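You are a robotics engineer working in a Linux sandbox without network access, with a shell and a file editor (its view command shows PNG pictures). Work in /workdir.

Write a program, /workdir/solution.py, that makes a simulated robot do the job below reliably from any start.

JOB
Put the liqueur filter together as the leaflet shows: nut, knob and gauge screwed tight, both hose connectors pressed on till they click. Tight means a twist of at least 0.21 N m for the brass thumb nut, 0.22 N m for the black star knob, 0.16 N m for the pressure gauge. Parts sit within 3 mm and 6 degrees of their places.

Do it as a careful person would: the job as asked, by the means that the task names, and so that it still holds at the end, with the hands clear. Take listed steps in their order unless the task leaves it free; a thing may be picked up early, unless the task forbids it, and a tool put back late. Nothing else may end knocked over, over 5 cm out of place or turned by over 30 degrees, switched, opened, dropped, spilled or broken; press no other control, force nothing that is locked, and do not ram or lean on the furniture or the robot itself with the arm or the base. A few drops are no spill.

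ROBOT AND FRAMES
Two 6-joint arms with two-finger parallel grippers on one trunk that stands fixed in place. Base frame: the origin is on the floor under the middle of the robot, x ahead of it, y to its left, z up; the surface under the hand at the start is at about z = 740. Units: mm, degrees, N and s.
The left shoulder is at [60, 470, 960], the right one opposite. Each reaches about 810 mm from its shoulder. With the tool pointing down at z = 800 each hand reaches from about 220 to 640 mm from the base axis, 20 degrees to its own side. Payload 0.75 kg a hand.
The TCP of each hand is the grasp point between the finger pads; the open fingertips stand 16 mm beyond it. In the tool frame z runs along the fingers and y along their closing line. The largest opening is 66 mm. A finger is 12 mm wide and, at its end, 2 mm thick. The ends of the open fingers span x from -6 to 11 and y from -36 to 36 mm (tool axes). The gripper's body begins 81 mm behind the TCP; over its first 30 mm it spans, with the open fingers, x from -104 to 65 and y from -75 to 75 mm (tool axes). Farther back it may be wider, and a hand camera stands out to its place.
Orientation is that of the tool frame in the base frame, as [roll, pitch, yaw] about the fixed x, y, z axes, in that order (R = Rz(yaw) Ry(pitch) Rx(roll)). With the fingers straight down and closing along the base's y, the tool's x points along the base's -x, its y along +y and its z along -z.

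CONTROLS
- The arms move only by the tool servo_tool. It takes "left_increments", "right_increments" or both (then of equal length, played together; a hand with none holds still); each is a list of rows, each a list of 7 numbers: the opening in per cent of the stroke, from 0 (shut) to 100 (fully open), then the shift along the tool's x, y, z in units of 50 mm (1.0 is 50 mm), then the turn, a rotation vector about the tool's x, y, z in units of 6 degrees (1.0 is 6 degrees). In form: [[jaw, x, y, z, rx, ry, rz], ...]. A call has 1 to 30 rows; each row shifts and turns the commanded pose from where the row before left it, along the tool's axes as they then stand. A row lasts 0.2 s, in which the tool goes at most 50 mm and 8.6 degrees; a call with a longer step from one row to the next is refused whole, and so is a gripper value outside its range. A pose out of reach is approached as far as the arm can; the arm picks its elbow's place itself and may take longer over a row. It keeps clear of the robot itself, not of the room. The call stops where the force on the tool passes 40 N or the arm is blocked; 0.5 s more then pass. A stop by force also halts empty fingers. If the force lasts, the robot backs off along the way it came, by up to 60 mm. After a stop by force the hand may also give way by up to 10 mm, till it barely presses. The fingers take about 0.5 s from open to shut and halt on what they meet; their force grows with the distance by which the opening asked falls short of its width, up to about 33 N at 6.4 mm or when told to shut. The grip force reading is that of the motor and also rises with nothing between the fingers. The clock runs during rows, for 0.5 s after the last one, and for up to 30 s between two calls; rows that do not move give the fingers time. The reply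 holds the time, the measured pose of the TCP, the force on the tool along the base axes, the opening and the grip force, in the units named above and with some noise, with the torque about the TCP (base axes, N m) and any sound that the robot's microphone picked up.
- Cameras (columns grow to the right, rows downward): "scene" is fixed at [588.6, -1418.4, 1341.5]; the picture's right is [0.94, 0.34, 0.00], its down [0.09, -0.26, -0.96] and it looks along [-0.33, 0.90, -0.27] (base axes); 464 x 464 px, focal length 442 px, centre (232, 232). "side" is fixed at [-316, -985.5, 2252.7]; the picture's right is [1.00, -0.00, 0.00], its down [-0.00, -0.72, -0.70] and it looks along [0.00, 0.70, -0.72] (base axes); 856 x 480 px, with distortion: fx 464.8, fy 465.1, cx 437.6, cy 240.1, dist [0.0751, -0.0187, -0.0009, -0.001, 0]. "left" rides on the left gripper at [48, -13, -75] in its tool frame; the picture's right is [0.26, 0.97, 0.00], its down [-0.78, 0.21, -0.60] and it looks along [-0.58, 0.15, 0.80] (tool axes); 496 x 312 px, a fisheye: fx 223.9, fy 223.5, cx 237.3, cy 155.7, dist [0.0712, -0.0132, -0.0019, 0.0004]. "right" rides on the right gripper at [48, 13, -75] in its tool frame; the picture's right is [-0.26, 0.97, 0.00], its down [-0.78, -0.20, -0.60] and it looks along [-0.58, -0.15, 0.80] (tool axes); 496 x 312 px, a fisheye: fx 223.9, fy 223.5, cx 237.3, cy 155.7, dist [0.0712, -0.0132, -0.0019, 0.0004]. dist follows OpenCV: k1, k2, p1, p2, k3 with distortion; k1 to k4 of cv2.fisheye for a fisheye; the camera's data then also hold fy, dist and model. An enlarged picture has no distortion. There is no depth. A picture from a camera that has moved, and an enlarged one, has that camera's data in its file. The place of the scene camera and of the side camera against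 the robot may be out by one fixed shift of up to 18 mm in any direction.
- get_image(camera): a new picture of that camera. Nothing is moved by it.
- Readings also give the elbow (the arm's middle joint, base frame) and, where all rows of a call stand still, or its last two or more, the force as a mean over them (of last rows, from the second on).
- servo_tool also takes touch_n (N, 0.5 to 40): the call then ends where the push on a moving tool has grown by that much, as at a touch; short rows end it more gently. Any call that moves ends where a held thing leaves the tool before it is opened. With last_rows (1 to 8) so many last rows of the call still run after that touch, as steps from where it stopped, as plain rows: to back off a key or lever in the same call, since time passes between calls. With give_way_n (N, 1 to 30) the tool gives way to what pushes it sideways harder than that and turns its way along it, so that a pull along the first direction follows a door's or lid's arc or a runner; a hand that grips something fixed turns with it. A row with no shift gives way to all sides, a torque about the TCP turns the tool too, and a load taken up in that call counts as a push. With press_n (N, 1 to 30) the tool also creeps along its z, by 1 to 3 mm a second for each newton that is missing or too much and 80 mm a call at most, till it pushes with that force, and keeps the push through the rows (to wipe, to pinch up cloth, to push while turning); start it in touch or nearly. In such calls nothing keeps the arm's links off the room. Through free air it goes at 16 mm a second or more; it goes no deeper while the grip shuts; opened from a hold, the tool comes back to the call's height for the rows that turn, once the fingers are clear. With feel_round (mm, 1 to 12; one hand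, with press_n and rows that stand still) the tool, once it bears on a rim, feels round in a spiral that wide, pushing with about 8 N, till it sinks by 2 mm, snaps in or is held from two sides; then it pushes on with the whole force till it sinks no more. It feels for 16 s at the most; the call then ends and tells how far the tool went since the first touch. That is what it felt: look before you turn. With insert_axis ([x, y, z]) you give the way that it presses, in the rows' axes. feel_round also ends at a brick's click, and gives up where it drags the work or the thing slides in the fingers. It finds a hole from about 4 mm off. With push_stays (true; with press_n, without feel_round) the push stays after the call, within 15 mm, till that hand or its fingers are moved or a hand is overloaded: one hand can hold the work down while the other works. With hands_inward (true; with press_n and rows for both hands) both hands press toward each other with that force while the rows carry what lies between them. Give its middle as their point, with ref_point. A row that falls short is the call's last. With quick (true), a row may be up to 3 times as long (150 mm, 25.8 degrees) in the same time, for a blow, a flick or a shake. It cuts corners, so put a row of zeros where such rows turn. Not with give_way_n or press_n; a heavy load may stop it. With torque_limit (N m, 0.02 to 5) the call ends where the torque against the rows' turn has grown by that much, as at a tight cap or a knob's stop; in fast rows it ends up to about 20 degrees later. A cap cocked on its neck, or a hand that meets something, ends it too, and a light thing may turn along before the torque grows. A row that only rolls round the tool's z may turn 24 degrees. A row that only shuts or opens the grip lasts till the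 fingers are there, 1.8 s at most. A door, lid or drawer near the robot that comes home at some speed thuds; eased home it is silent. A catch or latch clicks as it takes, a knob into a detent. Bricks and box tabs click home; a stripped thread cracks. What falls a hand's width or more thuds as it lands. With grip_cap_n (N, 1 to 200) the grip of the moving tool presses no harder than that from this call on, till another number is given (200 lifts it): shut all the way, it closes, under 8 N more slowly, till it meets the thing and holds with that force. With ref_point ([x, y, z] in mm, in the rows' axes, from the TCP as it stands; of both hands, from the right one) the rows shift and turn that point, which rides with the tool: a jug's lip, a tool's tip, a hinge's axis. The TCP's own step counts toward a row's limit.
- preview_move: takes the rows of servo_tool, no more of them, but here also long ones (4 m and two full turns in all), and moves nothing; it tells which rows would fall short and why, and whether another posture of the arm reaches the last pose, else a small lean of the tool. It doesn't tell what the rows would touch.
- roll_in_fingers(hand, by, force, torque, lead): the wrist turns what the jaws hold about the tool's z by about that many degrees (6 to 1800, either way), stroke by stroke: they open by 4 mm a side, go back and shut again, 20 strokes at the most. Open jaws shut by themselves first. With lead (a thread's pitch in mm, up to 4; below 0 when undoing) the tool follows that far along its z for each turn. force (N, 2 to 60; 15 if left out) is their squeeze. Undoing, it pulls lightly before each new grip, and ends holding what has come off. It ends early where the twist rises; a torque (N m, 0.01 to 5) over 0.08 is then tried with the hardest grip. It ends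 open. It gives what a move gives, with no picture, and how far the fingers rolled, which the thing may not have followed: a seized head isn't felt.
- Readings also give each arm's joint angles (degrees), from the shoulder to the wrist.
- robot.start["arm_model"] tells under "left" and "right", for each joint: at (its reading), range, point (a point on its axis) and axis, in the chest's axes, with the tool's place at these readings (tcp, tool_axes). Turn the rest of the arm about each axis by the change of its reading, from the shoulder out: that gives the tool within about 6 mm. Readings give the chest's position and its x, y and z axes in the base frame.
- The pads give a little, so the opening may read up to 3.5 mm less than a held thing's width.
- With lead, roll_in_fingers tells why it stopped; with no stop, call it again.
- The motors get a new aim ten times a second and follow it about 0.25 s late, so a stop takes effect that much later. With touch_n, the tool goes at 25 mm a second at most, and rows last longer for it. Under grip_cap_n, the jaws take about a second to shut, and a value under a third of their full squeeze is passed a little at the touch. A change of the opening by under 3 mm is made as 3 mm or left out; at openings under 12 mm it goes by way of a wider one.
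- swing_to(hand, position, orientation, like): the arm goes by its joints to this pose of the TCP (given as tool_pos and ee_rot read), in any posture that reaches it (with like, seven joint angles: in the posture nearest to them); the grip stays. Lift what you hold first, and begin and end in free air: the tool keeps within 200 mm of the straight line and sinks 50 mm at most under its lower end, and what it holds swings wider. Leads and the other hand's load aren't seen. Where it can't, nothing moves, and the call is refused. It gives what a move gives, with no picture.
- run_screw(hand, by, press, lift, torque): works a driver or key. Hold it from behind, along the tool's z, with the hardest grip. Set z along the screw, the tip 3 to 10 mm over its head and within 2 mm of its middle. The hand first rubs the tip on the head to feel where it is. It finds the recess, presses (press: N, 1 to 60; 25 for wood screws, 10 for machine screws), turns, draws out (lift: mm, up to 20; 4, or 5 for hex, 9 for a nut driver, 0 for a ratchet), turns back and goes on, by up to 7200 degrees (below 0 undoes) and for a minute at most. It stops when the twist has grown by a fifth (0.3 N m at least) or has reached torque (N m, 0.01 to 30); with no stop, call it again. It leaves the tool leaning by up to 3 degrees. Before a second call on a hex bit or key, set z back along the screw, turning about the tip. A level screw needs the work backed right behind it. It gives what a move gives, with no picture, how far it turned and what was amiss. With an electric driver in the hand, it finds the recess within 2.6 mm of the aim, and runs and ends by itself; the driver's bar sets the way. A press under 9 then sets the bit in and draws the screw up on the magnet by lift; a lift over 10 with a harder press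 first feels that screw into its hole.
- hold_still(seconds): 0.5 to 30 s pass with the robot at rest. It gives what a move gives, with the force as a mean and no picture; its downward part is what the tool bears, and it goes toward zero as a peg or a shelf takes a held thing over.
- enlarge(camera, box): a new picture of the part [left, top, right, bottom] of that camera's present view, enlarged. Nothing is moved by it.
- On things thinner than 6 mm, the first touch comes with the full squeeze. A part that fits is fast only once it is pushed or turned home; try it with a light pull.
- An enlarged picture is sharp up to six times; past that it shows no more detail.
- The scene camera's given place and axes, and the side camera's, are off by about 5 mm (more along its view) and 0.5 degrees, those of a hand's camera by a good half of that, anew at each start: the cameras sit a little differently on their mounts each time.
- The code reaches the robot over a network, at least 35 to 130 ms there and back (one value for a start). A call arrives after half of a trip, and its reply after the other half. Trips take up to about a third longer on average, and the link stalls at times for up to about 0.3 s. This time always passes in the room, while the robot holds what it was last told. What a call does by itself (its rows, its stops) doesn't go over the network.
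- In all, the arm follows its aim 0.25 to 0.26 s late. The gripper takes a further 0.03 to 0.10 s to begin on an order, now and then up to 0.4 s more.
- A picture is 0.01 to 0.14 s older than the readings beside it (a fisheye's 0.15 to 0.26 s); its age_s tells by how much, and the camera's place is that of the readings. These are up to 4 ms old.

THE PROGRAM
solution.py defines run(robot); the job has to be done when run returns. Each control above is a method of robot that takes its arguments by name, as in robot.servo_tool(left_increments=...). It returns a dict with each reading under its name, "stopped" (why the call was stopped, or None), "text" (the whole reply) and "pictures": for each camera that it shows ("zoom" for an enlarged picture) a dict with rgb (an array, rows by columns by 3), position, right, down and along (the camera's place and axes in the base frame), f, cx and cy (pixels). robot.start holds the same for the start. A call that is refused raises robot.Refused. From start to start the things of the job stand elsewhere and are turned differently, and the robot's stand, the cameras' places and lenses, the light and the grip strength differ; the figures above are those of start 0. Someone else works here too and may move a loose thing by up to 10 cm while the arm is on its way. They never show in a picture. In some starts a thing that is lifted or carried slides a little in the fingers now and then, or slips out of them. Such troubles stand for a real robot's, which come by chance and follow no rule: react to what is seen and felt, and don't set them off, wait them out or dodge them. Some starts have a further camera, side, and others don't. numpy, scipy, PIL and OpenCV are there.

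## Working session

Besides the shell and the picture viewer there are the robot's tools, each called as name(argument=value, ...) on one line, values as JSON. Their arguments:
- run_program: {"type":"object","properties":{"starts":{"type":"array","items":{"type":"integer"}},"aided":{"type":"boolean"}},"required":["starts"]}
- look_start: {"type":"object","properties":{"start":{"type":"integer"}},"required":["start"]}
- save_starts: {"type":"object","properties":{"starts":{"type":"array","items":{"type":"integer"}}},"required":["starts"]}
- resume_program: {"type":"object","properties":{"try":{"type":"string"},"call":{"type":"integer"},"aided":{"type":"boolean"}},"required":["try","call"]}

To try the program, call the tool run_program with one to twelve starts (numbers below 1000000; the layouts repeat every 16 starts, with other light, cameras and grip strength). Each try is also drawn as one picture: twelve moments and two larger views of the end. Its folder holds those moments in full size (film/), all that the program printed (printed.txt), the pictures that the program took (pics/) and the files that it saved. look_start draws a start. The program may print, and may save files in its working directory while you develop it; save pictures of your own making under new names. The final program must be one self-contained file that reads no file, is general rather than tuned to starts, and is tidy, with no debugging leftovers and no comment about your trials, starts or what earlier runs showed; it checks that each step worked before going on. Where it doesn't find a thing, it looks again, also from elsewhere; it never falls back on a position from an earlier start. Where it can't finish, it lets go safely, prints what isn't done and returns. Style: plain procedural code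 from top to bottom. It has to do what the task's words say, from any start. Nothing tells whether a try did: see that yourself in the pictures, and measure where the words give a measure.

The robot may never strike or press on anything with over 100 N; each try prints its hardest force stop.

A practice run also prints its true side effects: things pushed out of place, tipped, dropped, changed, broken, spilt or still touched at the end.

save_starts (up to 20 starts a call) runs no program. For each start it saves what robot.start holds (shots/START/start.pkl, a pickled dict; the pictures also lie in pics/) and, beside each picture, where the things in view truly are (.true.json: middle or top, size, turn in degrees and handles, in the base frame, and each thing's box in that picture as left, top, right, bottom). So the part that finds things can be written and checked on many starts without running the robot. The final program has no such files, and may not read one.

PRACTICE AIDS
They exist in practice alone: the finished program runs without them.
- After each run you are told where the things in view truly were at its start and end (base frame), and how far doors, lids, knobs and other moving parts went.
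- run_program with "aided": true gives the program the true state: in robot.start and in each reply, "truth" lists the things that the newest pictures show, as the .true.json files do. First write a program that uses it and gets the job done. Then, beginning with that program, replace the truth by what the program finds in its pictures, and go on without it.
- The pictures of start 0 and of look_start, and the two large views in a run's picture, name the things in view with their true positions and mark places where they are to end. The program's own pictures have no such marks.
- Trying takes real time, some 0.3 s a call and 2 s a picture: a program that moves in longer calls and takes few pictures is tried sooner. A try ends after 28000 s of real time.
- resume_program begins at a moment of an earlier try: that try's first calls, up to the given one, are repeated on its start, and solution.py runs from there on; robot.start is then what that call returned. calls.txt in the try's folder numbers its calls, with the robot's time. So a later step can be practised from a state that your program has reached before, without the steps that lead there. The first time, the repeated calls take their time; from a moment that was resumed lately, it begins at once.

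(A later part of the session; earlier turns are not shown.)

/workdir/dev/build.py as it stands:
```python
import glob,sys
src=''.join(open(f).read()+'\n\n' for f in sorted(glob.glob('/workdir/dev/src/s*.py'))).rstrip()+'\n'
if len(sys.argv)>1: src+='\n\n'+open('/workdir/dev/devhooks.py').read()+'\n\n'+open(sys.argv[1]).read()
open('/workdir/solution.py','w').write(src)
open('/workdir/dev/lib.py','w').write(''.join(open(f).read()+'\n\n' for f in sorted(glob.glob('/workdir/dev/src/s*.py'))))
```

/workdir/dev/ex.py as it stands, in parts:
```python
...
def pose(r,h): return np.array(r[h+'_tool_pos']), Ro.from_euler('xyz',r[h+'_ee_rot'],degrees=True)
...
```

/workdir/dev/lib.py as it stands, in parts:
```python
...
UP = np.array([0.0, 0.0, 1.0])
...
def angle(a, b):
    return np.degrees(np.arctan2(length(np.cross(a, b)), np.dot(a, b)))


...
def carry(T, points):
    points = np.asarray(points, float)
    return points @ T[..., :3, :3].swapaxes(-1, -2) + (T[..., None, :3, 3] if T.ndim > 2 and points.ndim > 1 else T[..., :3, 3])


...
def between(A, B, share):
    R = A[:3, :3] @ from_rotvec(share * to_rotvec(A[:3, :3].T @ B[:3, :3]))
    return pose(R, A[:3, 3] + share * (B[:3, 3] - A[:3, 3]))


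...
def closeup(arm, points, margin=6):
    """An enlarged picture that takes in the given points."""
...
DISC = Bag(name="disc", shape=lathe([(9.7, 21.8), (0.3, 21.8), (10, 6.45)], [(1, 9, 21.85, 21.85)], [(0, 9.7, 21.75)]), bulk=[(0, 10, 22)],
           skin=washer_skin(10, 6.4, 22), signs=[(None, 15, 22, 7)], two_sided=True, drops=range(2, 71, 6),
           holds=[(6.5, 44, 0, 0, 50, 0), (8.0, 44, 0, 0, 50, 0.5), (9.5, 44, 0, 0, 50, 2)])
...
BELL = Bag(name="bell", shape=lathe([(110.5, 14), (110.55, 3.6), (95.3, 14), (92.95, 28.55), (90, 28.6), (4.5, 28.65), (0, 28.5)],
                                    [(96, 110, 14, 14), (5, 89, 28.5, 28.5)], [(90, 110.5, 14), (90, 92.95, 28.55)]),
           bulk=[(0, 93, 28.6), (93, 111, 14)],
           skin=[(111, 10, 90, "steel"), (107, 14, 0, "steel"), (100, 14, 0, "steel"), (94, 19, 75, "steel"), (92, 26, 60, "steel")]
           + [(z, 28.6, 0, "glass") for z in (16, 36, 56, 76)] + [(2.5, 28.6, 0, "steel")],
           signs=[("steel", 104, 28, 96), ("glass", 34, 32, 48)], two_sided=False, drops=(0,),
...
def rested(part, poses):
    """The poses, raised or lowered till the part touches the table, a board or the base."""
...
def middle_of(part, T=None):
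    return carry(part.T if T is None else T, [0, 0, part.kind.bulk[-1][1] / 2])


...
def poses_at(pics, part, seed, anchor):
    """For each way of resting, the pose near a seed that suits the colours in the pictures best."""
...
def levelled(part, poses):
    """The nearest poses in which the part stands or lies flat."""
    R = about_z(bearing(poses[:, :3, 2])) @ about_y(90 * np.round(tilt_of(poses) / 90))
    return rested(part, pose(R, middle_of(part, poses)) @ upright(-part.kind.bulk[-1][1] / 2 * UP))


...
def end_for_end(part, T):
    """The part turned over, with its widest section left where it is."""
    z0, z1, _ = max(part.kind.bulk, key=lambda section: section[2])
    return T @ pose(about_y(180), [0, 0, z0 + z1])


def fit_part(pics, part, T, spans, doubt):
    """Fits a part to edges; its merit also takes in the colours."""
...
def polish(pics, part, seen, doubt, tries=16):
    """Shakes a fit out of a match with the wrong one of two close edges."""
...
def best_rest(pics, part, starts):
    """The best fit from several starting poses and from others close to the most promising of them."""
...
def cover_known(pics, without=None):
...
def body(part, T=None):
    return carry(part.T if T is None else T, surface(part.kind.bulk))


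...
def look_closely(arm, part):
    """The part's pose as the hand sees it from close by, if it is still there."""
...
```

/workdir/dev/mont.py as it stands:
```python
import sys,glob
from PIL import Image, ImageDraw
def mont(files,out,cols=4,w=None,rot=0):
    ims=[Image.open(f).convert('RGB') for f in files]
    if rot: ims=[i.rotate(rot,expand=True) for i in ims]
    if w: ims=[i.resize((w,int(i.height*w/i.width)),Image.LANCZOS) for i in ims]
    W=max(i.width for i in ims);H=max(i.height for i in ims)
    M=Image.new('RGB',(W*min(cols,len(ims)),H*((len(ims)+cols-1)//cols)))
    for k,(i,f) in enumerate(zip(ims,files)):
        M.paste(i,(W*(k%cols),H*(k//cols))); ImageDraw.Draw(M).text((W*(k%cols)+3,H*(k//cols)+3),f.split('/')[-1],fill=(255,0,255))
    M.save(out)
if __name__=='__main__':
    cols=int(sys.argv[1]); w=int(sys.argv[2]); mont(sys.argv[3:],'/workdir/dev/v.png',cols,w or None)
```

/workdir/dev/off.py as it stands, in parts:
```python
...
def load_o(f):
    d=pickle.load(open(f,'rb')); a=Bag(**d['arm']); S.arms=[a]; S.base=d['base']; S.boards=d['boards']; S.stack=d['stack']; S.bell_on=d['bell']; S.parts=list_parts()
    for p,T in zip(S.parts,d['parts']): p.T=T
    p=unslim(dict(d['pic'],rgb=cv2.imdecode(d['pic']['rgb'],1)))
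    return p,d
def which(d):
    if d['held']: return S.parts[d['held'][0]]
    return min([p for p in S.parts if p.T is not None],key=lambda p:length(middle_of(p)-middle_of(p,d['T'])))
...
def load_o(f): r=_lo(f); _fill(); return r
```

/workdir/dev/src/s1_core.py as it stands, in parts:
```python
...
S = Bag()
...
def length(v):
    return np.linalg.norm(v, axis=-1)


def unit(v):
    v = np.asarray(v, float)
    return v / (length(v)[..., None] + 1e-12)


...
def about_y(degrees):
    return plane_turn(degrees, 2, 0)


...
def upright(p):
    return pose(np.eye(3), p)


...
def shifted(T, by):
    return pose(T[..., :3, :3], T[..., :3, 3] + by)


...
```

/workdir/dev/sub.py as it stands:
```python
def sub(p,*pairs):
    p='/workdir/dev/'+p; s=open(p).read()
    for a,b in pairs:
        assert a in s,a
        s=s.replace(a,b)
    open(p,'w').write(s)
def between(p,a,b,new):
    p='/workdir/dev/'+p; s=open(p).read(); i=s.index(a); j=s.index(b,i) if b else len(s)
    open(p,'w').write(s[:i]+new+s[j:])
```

```bash
cd /workdir/dev; cat h12.py; sed -n 1,80p off.py; ls ../runs/035_start75/o0{68,69,70,71,72}*look.jpg; python3 mont.py 4 330 $(ls ../runs/035_start75/o0{68,69,70}*look.jpg | head -8)
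```

```text
import pickle,numpy as np,sys
np.set_printoptions(suppress=True,precision=0,linewidth=200)
R=pickle.load(open('/workdir/dev/look2.pkl','rb'))
for f,name,arm,dist,fits,ok,far in R:
    b=fits[0]
    for r in fits[1:]:
        if r[2]>1.2*b[2]: b=r
    if f[:2]=='59' and 'red' in name: continue
    if not ok or b[2]<0.2 or b[3] is not None and (abs(b[3][3])>2.5 or np.linalg.norm(b[3][:3])>12):
        print(f,name[:10],round(dist),ok,far and round(far),[(round(s,2),round(c,2),round(float(m),2),None if e is None else e.round().astype(int).tolist(),round(a)) for s,c,m,e,a in fits])
import pickle,sys,numpy as np,cv2
import lib
from lib import *
np.set_printoptions(suppress=True,precision=2,linewidth=200)
def restore(arms):
    S.arms=[Bag(**a) for a in arms]; S.stack=0.; S.bell_on=False
def unslim(d):
    p=Bag(**d); p.tone=None; p.arm=[a for a in S.arms if a.name==d['arm']][0]
    p.soft=16*np.sqrt(cv2.GaussianBlur(p.rgb.astype(np.float32),(0,0),0.8)+6); p.covered=finger_mask(p); return p
def big(p,s=2,gain=1): return cv2.resize(np.clip(p.rgb*float(gain),0,255).astype(np.uint8),None,fx=s,fy=s,interpolation=cv2.INTER_CUBIC)
def dots(im,uv,s=2,col=(0,255,0),r=1.):
    for u in np.atleast_2d(uv):
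        if abs(u).max()<5000: cv2.circle(im,(int((u[0]*s-.5)*16),int((u[1]*s-.5)*16)),int(r*16),col,-1,cv2.LINE_AA,4)
def show(ims,cols=3,f='/workdir/dev/v.png'):
    H=max(i.shape[0] for i in ims); W=max(i.shape[1] for i in ims); M=np.zeros((H*((len(ims)+cols-1)//cols),W*min(cols,len(ims)),3),np.uint8)
    for k,i in enumerate(ims): M[H*(k//cols):H*(k//cols)+i.shape[0],W*(k%cols):W*(k%cols)+i.shape[1]]=i
    cv2.imwrite(f,M[...,::-1])
def load_state(path):
    d,n=pickle.load(open('/workdir/runs/'+path,'rb')); vars(S).update(d)
def kept(f):
    d=pickle.load(open(f,'rb')); p=Bag(**d); p.tone=None; a=[a for a in S.arms if a.name==d['arm']][0] if hasattr(S,'arms') else Bag(name=d['arm'],side=1 if d['arm']=='left' else -1,tint=np.ones(3))
    p.arm=Bag(**dict(vars(a),fix=d['fix'],mount=d['mount']))
    lib.touch_up(p) if hasattr(lib,'touch_up') else None
    if not hasattr(p,'soft'): p.soft=16*np.sqrt(cv2.GaussianBlur(p.rgb.astype(np.float32),(0,0),0.8)+6); p.covered=finger_mask(p)
    return p
def load_sv(path):
    D=pickle.load(open(path,'rb')); S.arms=[Bag(**a) for a in D['arms']]; S.stack=0.; S.bell_on=False; S.base=D['base']; S.boards=[]; S.parts=list_parts()
    for a in S.arms:
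        if not hasattr(a,'seat'): a.seat=np.zeros(3)
    return D
def crop(p,T,part,size=230,r=42,col=(0,255,0),gain=1.):
    c=middle_of(part,T); r=max(r,part.kind.bulk[-1][1]*.65); uv=pixels(p,c); h=r*p.f/carry(inverse(p.T),c)[2]; s=size/(2*h)
    M=np.array([[s,0,-(uv[0]-h)*s+(s-1)/2],[0,s,-(uv[1]-h)*s+(s-1)/2]]); im=cv2.warpAffine(np.clip(p.rgb*gain,0,255).astype(np.uint8),M,(size,size),flags=cv2.INTER_CUBIC)
    if col: dots(im,(outline(p,part.kind.shape,T)[1]-uv+h)*s,1,col,.8)
    return im
def true_pose(D,part,k=0):
    B=[t for t in D['truth'].values() if t['name']=='filter base'][0]; M=S.base@inverse(base_pose(*B['centre'][:2],B['yaw']))
    t=[t for t in D['truth'].values() if t['name']==part.name][k]
    return upright(carry(M,t['centre'])-UP*part.kind.bulk[-1][1]/2),t.get('tilt',0)
def load_o(f):
    d=pickle.load(open(f,'rb')); a=Bag(**d['arm']); S.arms=[a]; S.base=d['base']; S.boards=d['boards']; S.stack=d['stack']; S.bell_on=d['bell']; S.parts=list_parts()
    for p,T in zip(S.parts,d['parts']): p.T=T
    p=unslim(dict(d['pic'],rgb=cv2.imdecode(d['pic']['rgb'],1)))
    return p,d
def which(d):
    if d['held']: return S.parts[d['held'][0]]
    return min([p for p in S.parts if p.T is not None],key=lambda p:length(middle_of(p)-middle_of(p,d['T'])))
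import json,glob as _g
from PIL import Image
def pic_of(run,n):
    f=_g.glob(f'/workdir/runs/{run}/pics/{n:03d}_*.json'); f=[x for x in f if 'true' not in x][0]
    d=json.load(open(f)); d['rgb']=np.array(Image.open(f.replace('.json','.png')).convert('RGB')); return d
def survey_pics(run):
    names=sorted(_g.glob(f'/workdir/runs/{run}/pics/*.png')); ns=[int(f.split('/')[-1].split('_')[0]) for f in names]
    z=[n for n,f in zip(ns,names) if 'zoom' in f]
    k0=next(k for k in range(len(z)-19) if all(z[k+2*j+1]==z[k+2*j]+1 for j in range(10)) and ns.index(z[k+19])-ns.index(z[k])==19)
    P=[]
    for k,n in enumerate(z[k0:k0+20]):
        a=S.arms[k<10]; a.width=66.; P.append(develop(a,pic_of(run,n)))
    return P
def survey_pics(run):
    names=sorted(_g.glob(f'/workdir/runs/{run}/pics/*.png'),key=lambda f:int(f.split('/')[-1].split('_')[0])); ns=[int(f.split('/')[-1].split('_')[0]) for f in names]
    z=[n for n,f in zip(ns,names) if 'zoom' in f]
    def lookout(n): return abs(json.load(open(f'/workdir/runs/{run}/pics/{n:03d}_zoom.json'))['position'][2]-1050)<25
    k0=next(k for k in range(len(z)-19) if all(z[k+2*j+1]==z[k+2*j]+1 and lookout(z[k+2*j]) for j in range(10)))
    P=[]
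    for k,n in enumerate(z[k0:k0+20]):
        a=S.arms[k<10]; a.width=66.; P.append(develop(a,pic_of(run,n)))
    return P
_ls,_lv,_lo=load_state,load_sv,load_o
def _fill():
    for a in S.arms:
        vars(a).setdefault('gain',1.0); vars(a).setdefault('friction',FRICTION)
        if getattr(a,'open_view',None) is not None: a.open_view.tone=None
def load_state(p): _ls(p); _fill()
def load_sv(p): D=_lv(p); _fill(); return D
def load_o(f): r=_lo(f); _fill(); return r
../runs/035_start75/o0685_look.jpg
../runs/035_start75/o0687_look.jpg
../runs/035_start75/o0691_look.jpg
../runs/035_start75/o0695_look.jpg
../runs/035_start75/o0697_look.jpg
../runs/035_start75/o0701_look.jpg
../runs/035_start75/o0705_look.jpg
../runs/035_start75/o0709_look.jpg
../runs/035_start75/o0713_look.jpg
../runs/035_start75/o0721_look.jpg
../runs/035_start75/o0725_look.jpg
../runs/035_start75/o0727_look.jpg
```

View /workdir/dev/v.png

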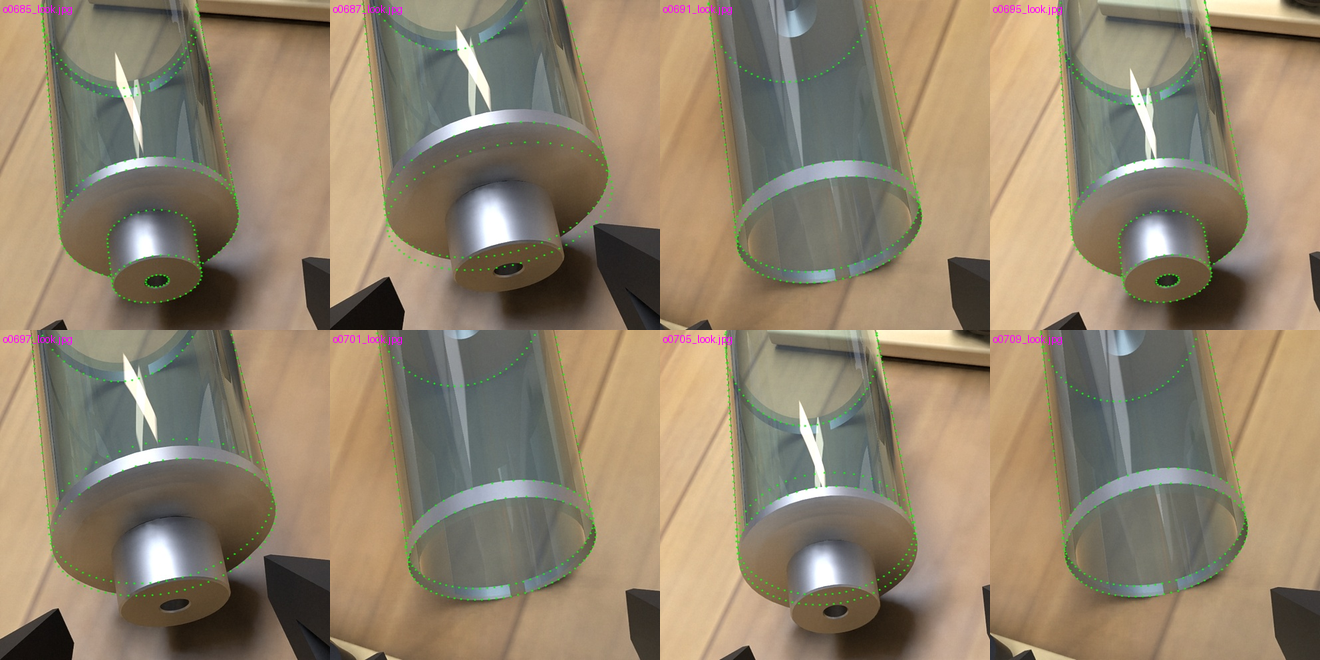

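```bash
cd /workdir/dev; cat > m3.py <<'E'
from off import *
import glob
doubt=(0.5,0.5,3,3,3,1.5)
for f in sorted(glob.glob('../runs/03[05]_start*/o*look.p')+glob.glob('../runs/029_start*/o*look.p')):
    d=pickle.load(open(f,'rb'))
    t=[t for t in d['truth'] if t['name']=='clear filter bell']
    if not t or t[0].get('tilt',0)<60 or d['parts'][9] is None or d['T'] is None: continue
    p,d=load_o(f); b=S.parts[9]
    if length(middle_of(b,d['T'])-t[0]['centre'])>30 or which(d) is not b or abs(d['T'][2,2])>.3: continue
    out=[]
    for T in (b.T,b.T@pose(about_y(180),[0,0,111])):
        T=levelled(b,shifted(T,t[0]['centre']-middle_of(b,T))[None])[0]
        F=[fit_part([p],b,T@upright([x,y,z]),(4,3,2,1.5,1,.7),(.5,.5,8,5,5,1.5)) for x,y,z in((0,0,0),(0,0,4),(0,0,-4),(0,4,0),(0,-4,0),(0,0,-16),(0,0,-20),(0,0,16),(0,0,20))]
        s=polish([p],b,max(F,key=lambda s:s.score),doubt)
        out.append((length(middle_of(b,s.T)-t[0]['centre']),s))
    out.sort(key=lambda o:o[0]); facing=out[0][1].T[:3,2]@unit(p.T[:3,3]-middle_of(b,out[0][1].T))
    print(f[8:-7],'neck' if facing>.3 else 'open' if facing<-.3 else 'side',' | '.join(f'e{e:.0f} s{s.score:.2f} n{s.count} ed{s.edges:.2f} c{s.colour:.2f} m{s.merit:.2f}' for e,s in out),flush=True)
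E
python3 m3.py | awk 'NR%2==1 || /start75/'
```

```text
029_start52/o0729 side e5 s0.55 n352 ed0.55 c0.49 m0.38 | e18 s0.41 n318 ed0.37 c0.24 m0.18
029_start52/o0774 open e4 s0.49 n177 ed0.25 c0.39 m0.15 | e4 s0.21 n307 ed0.19 c0.34 m0.11
029_start52/o0787 neck e4 s0.18 n293 ed0.15 c0.31 m0.09 | e6 s0.59 n201 ed0.34 c0.46 m0.23
029_start52/o0834 neck e4 s0.18 n284 ed0.15 c0.33 m0.09 | e5 s0.61 n186 ed0.33 c0.42 m0.21
029_start52/o0879 open e4 s0.46 n178 ed0.24 c0.43 m0.16 | e4 s0.24 n309 ed0.21 c0.36 m0.13
029_start52/o0900 open e3 s0.59 n166 ed0.28 c0.51 m0.20 | e15 s0.19 n148 ed0.08 c0.31 m0.05
029_start52/o0908 open e3 s0.55 n163 ed0.26 c0.48 m0.18 | e14 s0.20 n201 ed0.12 c0.26 m0.06
029_start52/o0916 open e3 s0.56 n166 ed0.27 c0.50 m0.19 | e17 s0.18 n207 ed0.11 c0.37 m0.06
029_start52/o0929 open e3 s0.60 n178 ed0.31 c0.54 m0.23 | e4 s0.25 n213 ed0.15 c0.40 m0.10
029_start52/o0937 open e3 s0.55 n164 ed0.26 c0.48 m0.18 | e18 s0.34 n206 ed0.20 c0.31 m0.11
029_start52/o0945 open e3 s0.55 n166 ed0.27 c0.50 m0.19 | e4 s0.17 n197 ed0.10 c0.33 m0.05
029_start52/o0953 open e3 s0.60 n163 ed0.28 c0.48 m0.20 | e19 s0.20 n130 ed0.07 c0.24 m0.04
029_start52/o0978 neck e3 s0.35 n280 ed0.29 c0.39 m0.18 | e16 s0.47 n218 ed0.30 c0.46 m0.20
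029_start52/o0986 neck e3 s0.35 n273 ed0.28 c0.44 m0.18 | e17 s0.47 n210 ed0.28 c0.51 m0.20
029_start52/o0994 neck e3 s0.61 n273 ed0.49 c0.32 m0.28 | e17 s0.48 n208 ed0.29 c0.54 m0.21
029_start52/o1007 neck e3 s0.34 n275 ed0.27 c0.42 m0.17 | e17 s0.47 n214 ed0.29 c0.50 m0.21
029_start52/o1015 neck e3 s0.36 n278 ed0.29 c0.40 m0.19 | e16 s0.33 n179 ed0.17 c0.10 m0.06
029_start52/o1023 neck e3 s0.35 n269 ed0.27 c0.44 m0.18 | e17 s0.48 n208 ed0.29 c0.55 m0.22
029_start52/o1077 neck e4 s0.36 n265 ed0.28 c0.43 m0.18 | e16 s0.43 n209 ed0.26 c0.50 m0.19
029_start54/o0552 open e4 s0.69 n214 ed0.43 c0.34 m0.25 | e17 s0.32 n290 ed0.27 c0.26 m0.14
029_start54/o0557 neck e5 s0.53 n368 ed0.53 c0.42 m0.34 | e17 s0.41 n293 ed0.34 c0.28 m0.18
029_start59/o0662 side e4 s0.58 n322 ed0.54 c0.42 m0.35 | e19 s0.45 n318 ed0.41 c0.21 m0.19
029_start59/o0684 open e6 s0.33 n218 ed0.21 c0.24 m0.10 | e6 s0.69 n289 ed0.57 c0.21 m0.27
029_start62/o0509 side e5 s0.21 n320 ed0.20 c0.22 m0.09 | e6 s0.57 n322 ed0.53 c0.49 m0.37
029_start62/o0582 neck e2 s0.33 n291 ed0.28 c0.30 m0.15 | e16 s0.45 n223 ed0.29 c0.18 m0.12
029_start62/o0588 open e5 s0.60 n175 ed0.30 c0.36 m0.18 | e13 s0.36 n219 ed0.23 c0.28 m0.12
029_start62/o0602 neck e3 s0.32 n306 ed0.29 c0.32 m0.16 | e10 s0.44 n237 ed0.31 c0.27 m0.16
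029_start62/o0629 neck e4 s0.29 n270 ed0.23 c0.32 m0.13 | e16 s0.45 n207 ed0.27 c0.24 m0.13
030_start54/o0161 neck e5 s0.58 n373 ed0.58 c0.36 m0.34 | e14 s0.41 n296 ed0.35 c0.31 m0.20
030_start59/o0178 side e4 s0.57 n322 ed0.53 c0.42 m0.34 | e19 s0.43 n310 ed0.39 c0.23 m0.19
030_start59/o0197 open e5 s0.28 n236 ed0.19 c0.19 m0.09 | e5 s0.69 n292 ed0.59 c0.20 m0.26
030_start59/o0203 open e5 s0.70 n230 ed0.46 c0.42 m0.30 | e6 s0.24 n269 ed0.19 c0.42 m0.12
030_start59/o0209 open e5 s0.32 n221 ed0.20 c0.24 m0.10 | e6 s0.66 n301 ed0.58 c0.23 m0.28
030_start59/o0217 neck e6 s0.68 n305 ed0.60 c0.23 m0.29 | e8 s0.32 n242 ed0.22 c0.17 m0.09
030_start59/o0223 neck e5 s0.24 n241 ed0.17 c0.43 m0.11 | e5 s0.67 n214 ed0.41 c0.41 m0.26
030_start59/o0234 open e5 s0.69 n210 ed0.42 c0.41 m0.27 | e5 s0.23 n227 ed0.15 c0.38 m0.09
030_start59/o0242 neck e5 s0.25 n241 ed0.17 c0.41 m0.11 | e5 s0.67 n214 ed0.42 c0.40 m0.27
030_start59/o0250 open e5 s0.67 n213 ed0.42 c0.38 m0.26 | e5 s0.24 n239 ed0.16 c0.41 m0.10
030_start59/o0256 neck e6 s0.69 n283 ed0.56 c0.21 m0.26 | e7 s0.29 n228 ed0.19 c0.19 m0.09
030_start59/o0268 neck e5 s0.69 n302 ed0.60 c0.22 m0.28 | e8 s0.31 n239 ed0.22 c0.18 m0.09
030_start59/o0276 open e5 s0.30 n247 ed0.21 c0.19 m0.09 | e6 s0.68 n305 ed0.60 c0.21 m0.28
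030_start59/o0284 open e5 s0.30 n243 ed0.21 c0.20 m0.10 | e5 s0.68 n301 ed0.60 c0.22 m0.28
030_start59/o0292 neck e5 s0.68 n297 ed0.59 c0.20 m0.26 | e5 s0.28 n238 ed0.19 c0.18 m0.08
030_start59/o0301 open e5 s0.69 n204 ed0.41 c0.39 m0.25 | e5 s0.24 n213 ed0.15 c0.38 m0.09
030_start59/o0309 open e5 s0.69 n224 ed0.45 c0.43 m0.29 | e5 s0.25 n263 ed0.19 c0.41 m0.12
030_start59/o0317 open e5 s0.68 n218 ed0.43 c0.42 m0.28 | e6 s0.24 n247 ed0.17 c0.40 m0.11
030_start59/o0325 neck e5 s0.25 n237 ed0.17 c0.42 m0.11 | e5 s0.67 n213 ed0.41 c0.40 m0.26
030_start59/o0337 open e5 s0.69 n220 ed0.44 c0.43 m0.29 | e6 s0.26 n252 ed0.19 c0.40 m0.12
030_start59/o0343 open e5 s0.32 n217 ed0.20 c0.25 m0.10 | e5 s0.65 n293 ed0.55 c0.22 m0.26
030_start59/o0364 neck e5 s0.66 n282 ed0.54 c0.24 m0.26 | e18 s0.48 n209 ed0.29 c0.27 m0.15
030_start62/o0163 side e5 s0.19 n320 ed0.18 c0.26 m0.09 | e6 s0.53 n320 ed0.49 c0.49 m0.35
030_start62/o0180 neck e5 s0.62 n283 ed0.51 c0.23 m0.24 | e17 s0.46 n210 ed0.28 c0.31 m0.16
035_start63/o0590 open e5 s0.29 n190 ed0.16 c0.25 m0.08 | e5 s0.28 n271 ed0.22 c0.25 m0.11
035_start68/o0527 side e5 s0.58 n344 ed0.58 c0.48 m0.40 | e14 s0.32 n299 ed0.27 c0.35 m0.16
035_start68/o0544 open e4 s0.33 n219 ed0.21 c0.23 m0.10 | e5 s0.64 n296 ed0.55 c0.21 m0.25
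035_start70/o0523 neck e4 s0.53 n367 ed0.53 c0.35 m0.31 | e14 s0.39 n293 ed0.33 c0.30 m0.18
035_start75/o0667 side e3 s0.57 n319 ed0.52 c0.44 m0.35 | e19 s0.43 n310 ed0.38 c0.27 m0.20
035_start75/o0669 side e3 s0.57 n318 ed0.53 c0.44 m0.35 | e19 s0.44 n313 ed0.40 c0.30 m0.22
035_start75/o0685 open e5 s0.30 n255 ed0.22 c0.15 m0.09 | e5 s0.66 n315 ed0.60 c0.27 m0.31
035_start75/o0687 neck e5 s0.64 n258 ed0.48 c0.19 m0.21 | e22 s0.42 n126 ed0.15 c0.10 m0.05
035_start75/o0691 open e5 s0.67 n230 ed0.45 c0.43 m0.29 | e5 s0.24 n270 ed0.19 c0.36 m0.11
035_start75/o0695 open e5 s0.29 n261 ed0.22 c0.15 m0.09 | e5 s0.65 n321 ed0.61 c0.25 m0.30
035_start75/o0697 neck e5 s0.64 n261 ed0.48 c0.21 m0.22 | e18 s0.41 n130 ed0.15 c0.04 m0.03
035_start75/o0701 open e5 s0.66 n214 ed0.41 c0.38 m0.25 | e5 s0.22 n239 ed0.15 c0.33 m0.09
035_start75/o0705 neck e5 s0.66 n321 ed0.61 c0.22 m0.29 | e6 s0.29 n257 ed0.22 c0.18 m0.09
035_start75/o0709 neck e5 s0.21 n263 ed0.16 c0.34 m0.09 | e5 s0.67 n223 ed0.43 c0.44 m0.29
035_start75/o0713 neck e5 s0.66 n317 ed0.60 c0.23 m0.29 | e5 s0.32 n253 ed0.24 c0.14 m0.09
035_start75/o0721 neck e5 s0.25 n221 ed0.16 c0.31 m0.09 | e5 s0.67 n201 ed0.39 c0.47 m0.27
035_start75/o0725 open e5 s0.29 n259 ed0.21 c0.14 m0.08 | e5 s0.64 n321 ed0.59 c0.25 m0.29
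035_start75/o0727 neck e5 s0.63 n266 ed0.49 c0.22 m0.23 | e20 s0.39 n133 ed0.15 c0.06 m0.04
035_start78/o0578 side e7 s0.51 n317 ed0.47 c0.45 m0.32 | e18 s0.24 n319 ed0.22 c0.28 m0.12
035_start78/o0596 neck e6 s0.62 n273 ed0.49 c0.20 m0.22 | e9 s0.41 n213 ed0.25 c0.23 m0.12
```

```bash
cd /workdir/dev; cat > m4.py <<'E'
from off import *
for n in (687,697,705,713):
    p,d=load_o(f'../runs/035_start75/o{n:04d}_look.p'); b=S.parts[9]; c=[t for t in d['truth'] if t['name']==b.name][0]['centre']
    lib.closeup=lambda *a:p
    def spy(name):
        f0=getattr(lib,name)
        def w(*a,**k):
            s=f0(*a,**k); print('  ',name,f'e{middle_of(b,s.T)-c} flip {s.T[:3,2]@b.T[:3,2]:.0f} s{s.score:.2f} ed{s.edges:.2f} c{s.colour:.2f} m{s.merit:.2f}'); return s
        setattr(lib,name,w); return f0
    o=[spy('best_rest'),spy('polish')]; print(n); lib.look_closely(S.arms[0],b); lib.best_rest,lib.polish=o
E
python3 m4.py
```

```text
687
   best_rest e[-2.34 14.49 -0.34] flip -1 s0.28 ed0.16 c0.46 m0.11
   polish e[-3.39 12.5  -2.78] flip -1 s0.47 ed0.28 c0.27 m0.14
   best_rest e[-1.96 12.75 -0.19] flip -1 s0.32 ed0.18 c0.41 m0.12
   polish e[-3.39 12.49 -2.77] flip -1 s0.47 ed0.27 c0.27 m0.14
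   best_rest e[ 4.09  0.32 -1.8 ] flip 1 s0.55 ed0.41 c0.22 m0.19
   polish e[ 3.82  0.63 -2.18] flip 1 s0.42 ed0.31 c0.21 m0.14
697
   best_rest e[-4.06 13.74 -1.88] flip -1 s0.35 ed0.20 c0.39 m0.13
   polish e[-5.06 15.27 -3.61] flip -1 s0.44 ed0.25 c0.41 m0.16
   best_rest e[-2.08 12.54 -0.53] flip -1 s0.33 ed0.19 c0.41 m0.12
   polish e[-3.07 12.39 -2.53] flip -1 s0.47 ed0.27 c0.28 m0.15
   best_rest e[-0.23  5.3  -0.46] flip 1 s0.17 ed0.12 c0.37 m0.07
   polish e[ 1.56  4.06 -3.05] flip 1 s0.33 ed0.24 c0.28 m0.13
705
   best_rest e[-2.81 13.25 -1.26] flip -1 s0.41 ed0.29 c0.34 m0.17
   polish e[-5.89 18.28 -2.9 ] flip -1 s0.50 ed0.35 c0.25 m0.17
   best_rest e[-1.94 12.45 -0.83] flip -1 s0.39 ed0.28 c0.34 m0.16
   polish e[-2.67 12.76 -2.73] flip -1 s0.50 ed0.35 c0.22 m0.16
   best_rest e[ 4.84  0.44 -1.74] flip 1 s0.58 ed0.54 c0.22 m0.25
   polish e[ 4.58  0.77 -2.09] flip 1 s0.45 ed0.42 c0.22 m0.20
713
   best_rest e[-3.7  14.94 -0.2 ] flip -1 s0.38 ed0.26 c0.34 m0.15
   polish e[-4.76 16.5  -2.11] flip -1 s0.49 ed0.34 c0.35 m0.20
   best_rest e[-2.   12.57 -0.77] flip -1 s0.41 ed0.29 c0.35 m0.17
   polish e[-3.56 14.08 -2.68] flip -1 s0.46 ed0.32 c0.37 m0.20
   best_rest e[ 4.65  0.53 -1.73] flip 1 s0.60 ed0.54 c0.22 m0.25
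   polish e[ 4.48  0.78 -1.97] flip 1 s0.46 ed0.41 c0.22 m0.19
```

```bash
cd /workdir/dev; cp -r src src_035; cp lib.py lib_old.py; cat > e_tmp.py <<'E'
from sub import *
between('src/s8_carry.py','def look_closely','def holding','''def look_closely(arm, part):
    """The part's pose as the hand sees it from close by, if it is still there."""
    def worth(seen):
        return seen.merit * seen.score

    def sharpened(starts):
        doubt = (0.5, 0.5, 3, 3, 3, 1.5)
        seen = max((fit_part([pic], part, T, (*wide, 1.5, 1, 0.7), doubt) for T in starts for wide in ((), (4, 3, 2))), key=worth)
        seen = max((fit_part([pic], part, seen.T @ upright(along * UP), (1.5, 1, 0.7), doubt) for along in (0, 3, -3)), key=worth)
        return polish([pic], part, seen, doubt)

    pic = closeup(arm, body(part), 14)
    cover_known([pic], part)
    level = levelled(part, part.T[None])
    known = level if angle(part.T[:3, 2], level[0, :3, 2]) < (7 if part.kind is BELL else 4) else rested(part, part.T[None])
    seen = sharpened([best_rest([pic], part, known).T, known[0], shifted(known[0], middle_of(part) - middle_of(part, known[0]))])
    others = [rested(part, end_for_end(part, known[0])[None])] if abs(part.T[2, 2]) < 0.5 else []
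    if seen.score < 0.6:
        others.append(poses_at([pic], part, middle_of(part), part.kind.bulk[-1][1] / 2))
    for starts in others:
        rival = sharpened([best_rest([pic], part, starts).T]) if len(starts) else seen
        seen = rival if worth(rival) > 1.3 * worth(seen) else seen
    by_shape = seen.edges > (0.65 if part.kind.two_sided else 0.45) and part.kind is not DISC
    return seen.T if by_shape or seen.merit > 0.18 or seen.merit > 0.1 and seen.score > 0.36 else None


''')
E
python3 e_tmp.py; cd ..; python3 dev/build.py; cd dev; cat > m5.py <<'E'
import off,sys,glob,time,importlib
from off import *
import lib_old
lib_old.S=S
for k in ('RING','DISC','NUT','BELL','KNOB','GAUGE','PLUG'): setattr(lib_old,k,getattr(lib,k))
half=int(sys.argv[1]); R=[]
F=sorted(glob.glob('../runs/03[05]_start*/o*look.p')+glob.glob('../runs/029_start*/o*look.p'))
for n,f in enumerate(F[half::2]):
    p,d=load_o(f); loose=[q for q in S.parts if q.T is not None]
    part=min(loose,key=lambda q:length(middle_of(q)-carry(p.tool,[0,0,55+(40 if q.kind is BELL else 0)]))) if d['T'] is None else which(d)
    lying=abs(part.T[2,2])<.95
    if d['T'] is not None and n%(2 if part.kind is BELL and lying else 3 if lying else 9): continue
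    t=[t for t in d['truth'] if t['name']==part.name]; t=t and min(t,key=lambda t:length(t['centre']-middle_of(part)))
    row=[f[8:-7],part.name,t,part.T]
    for L in (lib_old,lib):
        p,d=load_o(f); q=[q for q in S.parts if q.T is not None and np.array_equal(q.T,part.T)][0]
        L.closeup=lambda *a:p; t0=time.time(); T=L.look_closely(S.arms[0],q); dt=time.time()-t0
        s=T is not None and lib.fit_part([p],q,T,(.7,),(.01,)*6)
        row.append((T,T is not None and middle_of(q,T),s and s.score,s and s.merit,dt))
    R.append(row); pickle.dump(R,open(f'm5_{half}.pkl','wb'))
E
(timeout 570 python3 m5.py 0 & timeout 570 python3 m5.py 1; wait); cat > m6.py <<'E'
from off import *
R=sorted(pickle.load(open('m5_0.pkl','rb'))+pickle.load(open('m5_1.pkl','rb')),key=lambda r:r[0]); print(len(R),R[-1][0],np.mean([r[4][4] for r in R]),np.mean([r[5][4] for r in R]))
def d(x,t): return 'None' if x[0] is None else f"s{x[2]:.2f} m{x[3]:.2f} e{length(x[1]-t['centre']) if t else -1:.0f} t{angle(x[0][:3,2],UP):.0f}"
for f,name,t,T0,a,b in R:
    same=a[0] is not None and b[0] is not None and length(a[1]-b[1])<2.5 and angle(a[0][:3,2],b[0][:3,2])<4
    if not same or b[2]<.4: print(f,name[:9],t and t.get('tilt'),'|',d(a,t),'|',d(b,t),'' if a[0] is None or b[0] is None else round(angle(a[0][:3,2],b[0][:3,2])))
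E
python3 m6.py
```

```text
248 035_start93/o0804 0.3738964065428703 0.3805446432482812
029_start49/o0223 yellow fi 0 | None | None 
029_start52/o0789 clear fil 90 | None | s0.45 m0.17 e8 t92 
029_start56/o0205 blue spac 0 | None | None 
029_start59/o0684 clear fil 90 | s0.38 m0.14 e5 t91 | s0.68 m0.27 e6 t90 1
029_start59/o1070 pressure  22 | None | None 
029_start59/o1408 red hose  24 | s0.30 m0.19 e9 t10 | s0.29 m0.19 e10 t10 0
029_start59/o1434 red hose  24 | s0.52 m0.29 e10 t28 | s0.72 m0.52 e3 t27 1
029_start59/o1455 red hose  24 | s0.55 m0.25 e8 t41 | s0.49 m0.31 e9 t15 26
030_start59/o0209 clear fil 90 | s0.47 m0.14 e13 t89 | s0.66 m0.29 e6 t90 179
030_start59/o0219 clear fil 90 | s0.47 m0.20 e15 t90 | s0.68 m0.26 e5 t90 180
030_start59/o0256 clear fil 90 | s0.46 m0.16 e14 t89 | s0.70 m0.26 e6 t90 179
030_start59/o0276 clear fil 90 | s0.52 m0.17 e14 t89 | s0.52 m0.24 e17 t89 1
030_start59/o0305 clear fil 90 | s0.51 m0.18 e13 t89 | s0.46 m0.19 e17 t90 2
030_start59/o0937 red hose  90 | None | None 
035_start119/o0362 brass thu 32 | None | s0.85 m0.09 e4 t32 
035_start119/o0371 brass thu 32 | None | s0.84 m0.10 e4 t32 
035_start119/o0382 brass thu 32 | None | s0.85 m0.03 e4 t32 
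035_start119/o0393 brass thu 32 | None | s0.84 m0.11 e4 t32 
035_start119/o0404 brass thu 32 | None | s0.86 m0.04 e4 t31 
035_start119/o0415 brass thu 32 | None | s0.89 m0.09 e4 t32 
035_start119/o0426 brass thu 32 | None | s0.85 m0.09 e4 t32 
035_start119/o0441 brass thu 32 | None | s0.83 m0.10 e4 t32 
035_start119/o0452 brass thu 32 | None | s0.86 m0.09 e4 t32 
035_start119/o0463 brass thu 32 | None | s0.87 m0.09 e4 t32 
035_start119/o0474 brass thu 32 | None | s0.84 m0.10 e4 t32 
035_start119/o0483 brass thu 32 | None | s0.83 m0.10 e4 t32 
035_start119/o0494 brass thu 32 | None | s0.86 m0.03 e4 t31 
035_start119/o0503 brass thu 32 | None | s0.82 m0.09 e4 t32 
035_start119/o0517 brass thu 32 | None | s0.83 m0.10 e4 t32 
035_start63/o0431 brass thu 0 | None | None 
035_start63/o0579 clear fil 90 | None | None 
035_start75/o0166 brown fil 0 | None | None 
035_start75/o0687 clear fil 90 | s0.47 m0.14 e13 t89 | s0.64 m0.21 e5 t90 179
035_start75/o0697 clear fil 90 | s0.44 m0.16 e16 t91 | s0.64 m0.22 e5 t90 179
035_start75/o0713 clear fil 90 | s0.49 m0.20 e17 t89 | s0.66 m0.28 e5 t90 179
```

```bash
cd /workdir/dev; nproc; cat > e_tmp.py <<'E'
from sub import *
sub('src/s8_carry.py',
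('''        seen = max((fit_part([pic], part, T, (*wide, 1.5, 1, 0.7), doubt) for T in starts for wide in ((), (4, 3, 2))), key=worth)
''','''        starts = [best_rest([pic], part, starts).T, *starts, *shifted(starts, -2 * UP)]
        seen = max((fit_part([pic], part, T, (*wide, 1.5, 1, 0.7), doubt) for T in starts for wide in ((), (4, 3, 2))), key=worth)
'''),
('''sharpened([best_rest([pic], part, known).T, known[0], shifted(known[0], middle_of(part) - middle_of(part, known[0]))])''','''sharpened(shifted(known, np.outer((0, 1), middle_of(part) - middle_of(part, known[0]))))'''),
('''sharpened([best_rest([pic], part, starts).T])''','sharpened(starts)'),
('''[rested(part, end_for_end(part, known[0])[None])]''','''[rested(part, end_for_end(part, known) @ upright(np.outer((0, 5, -5), UP)))]'''))
E
python3 e_tmp.py; cd ..; python3 dev/build.py; cd dev; sed -i 's/n%(2 if part.kind is BELL and lying else 3 if lying else 9)/n%(1 if lying else 3)/' m5.py;  (timeout 570 python3 m5.py 0 & timeout 570 python3 m5.py 1; wait); python3 m6.py | grep -v "119/"
```

```text
2
585 035_start93/o0857 0.44806795568547697 0.710552154850756
029_start49/o0223 yellow fi 0 | None | None 
029_start52/o0789 clear fil 90 | None | s0.58 m0.20 e5 t90 
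029_start56/o0205 blue spac 0 | None | None 
029_start58/o0337 blue spac 22 | s0.68 m0.38 e3 t24 | s0.84 m0.37 e4 t22 5
029_start59/o0684 clear fil 90 | s0.38 m0.14 e5 t91 | s0.68 m0.27 e6 t90 1
029_start59/o1070 pressure  22 | None | None 
029_start59/o1396 red hose  24 | s0.49 m0.22 e9 t42 | s0.61 m0.39 e9 t24 18
029_start59/o1401 red hose  24 | s0.61 m0.35 e9 t18 | s0.77 m0.50 e4 t28 10
029_start59/o1404 red hose  24 | s0.52 m0.30 e4 t41 | s0.49 m0.28 e9 t41 0
029_start59/o1408 red hose  24 | s0.30 m0.19 e9 t10 | s0.33 m0.22 e9 t15 5
029_start59/o1434 red hose  24 | s0.52 m0.29 e10 t28 | s0.72 m0.52 e3 t27 1
029_start59/o1436 red hose  24 | s0.50 m0.24 e7 t33 | s0.55 m0.29 e9 t26 6
029_start59/o1445 red hose  24 | s0.45 m0.23 e8 t35 | s0.60 m0.35 e3 t35 0
029_start59/o1455 red hose  24 | s0.55 m0.25 e8 t41 | s0.49 m0.31 e9 t15 26
029_start59/o1461 red hose  24 | s0.53 m0.37 e10 t29 | s0.76 m0.52 e4 t27 3
029_start62/o1055 blue hose 95 | s0.62 m0.46 e5 t90 | s0.73 m0.55 e5 t96 5
030_start59/o0199 clear fil 90 | s0.45 m0.14 e13 t89 | s0.66 m0.25 e5 t90 179
030_start59/o0209 clear fil 90 | s0.47 m0.14 e13 t89 | s0.66 m0.29 e6 t90 179
030_start59/o0219 clear fil 90 | s0.47 m0.20 e15 t90 | s0.68 m0.26 e5 t90 180
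030_start59/o0227 clear fil 90 | s0.49 m0.22 e15 t90 | s0.68 m0.31 e6 t90 180
030_start59/o0238 clear fil 90 | s0.49 m0.21 e15 t90 | s0.70 m0.29 e5 t90 180
030_start59/o0246 clear fil 90 | s0.50 m0.21 e15 t90 | s0.68 m0.28 e5 t90 180
030_start59/o0256 clear fil 90 | s0.46 m0.16 e14 t89 | s0.70 m0.26 e6 t90 179
030_start59/o0268 clear fil 90 | s0.50 m0.21 e18 t89 | s0.68 m0.28 e5 t90 179
030_start59/o0276 clear fil 90 | s0.52 m0.17 e14 t89 | s0.69 m0.28 e6 t90 179
030_start59/o0284 clear fil 90 | s0.50 m0.21 e17 t89 | s0.69 m0.29 e5 t90 179
030_start59/o0294 clear fil 90 | s0.47 m0.20 e15 t90 | s0.67 m0.27 e5 t90 180
030_start59/o0305 clear fil 90 | s0.51 m0.18 e13 t89 | s0.69 m0.26 e5 t90 179
030_start59/o0313 clear fil 90 | s0.49 m0.20 e17 t89 | s0.68 m0.28 e6 t90 179
030_start59/o0321 clear fil 90 | s0.48 m0.21 e15 t90 | s0.68 m0.29 e6 t90 180
030_start59/o0333 clear fil 90 | s0.51 m0.19 e13 t89 | s0.68 m0.26 e5 t90 179
030_start59/o0937 red hose  90 | None | None 
035_start63/o0431 brass thu 0 | None | None 
035_start63/o0579 clear fil 90 | None | None 
035_start70/o0268 blue spac 0 | s0.75 m0.53 e5 t1 | s0.82 m0.46 e5 t180 179
035_start75/o0166 brown fil 0 | None | None 
035_start75/o0687 clear fil 90 | s0.47 m0.14 e13 t89 | s0.64 m0.21 e5 t90 179
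035_start75/o0697 clear fil 90 | s0.44 m0.16 e16 t91 | s0.64 m0.22 e5 t90 179
035_start75/o0705 clear fil 90 | s0.50 m0.17 e19 t90 | s0.66 m0.29 e5 t90 180
035_start75/o0713 clear fil 90 | s0.49 m0.20 e17 t89 | s0.66 m0.28 e5 t90 179
```

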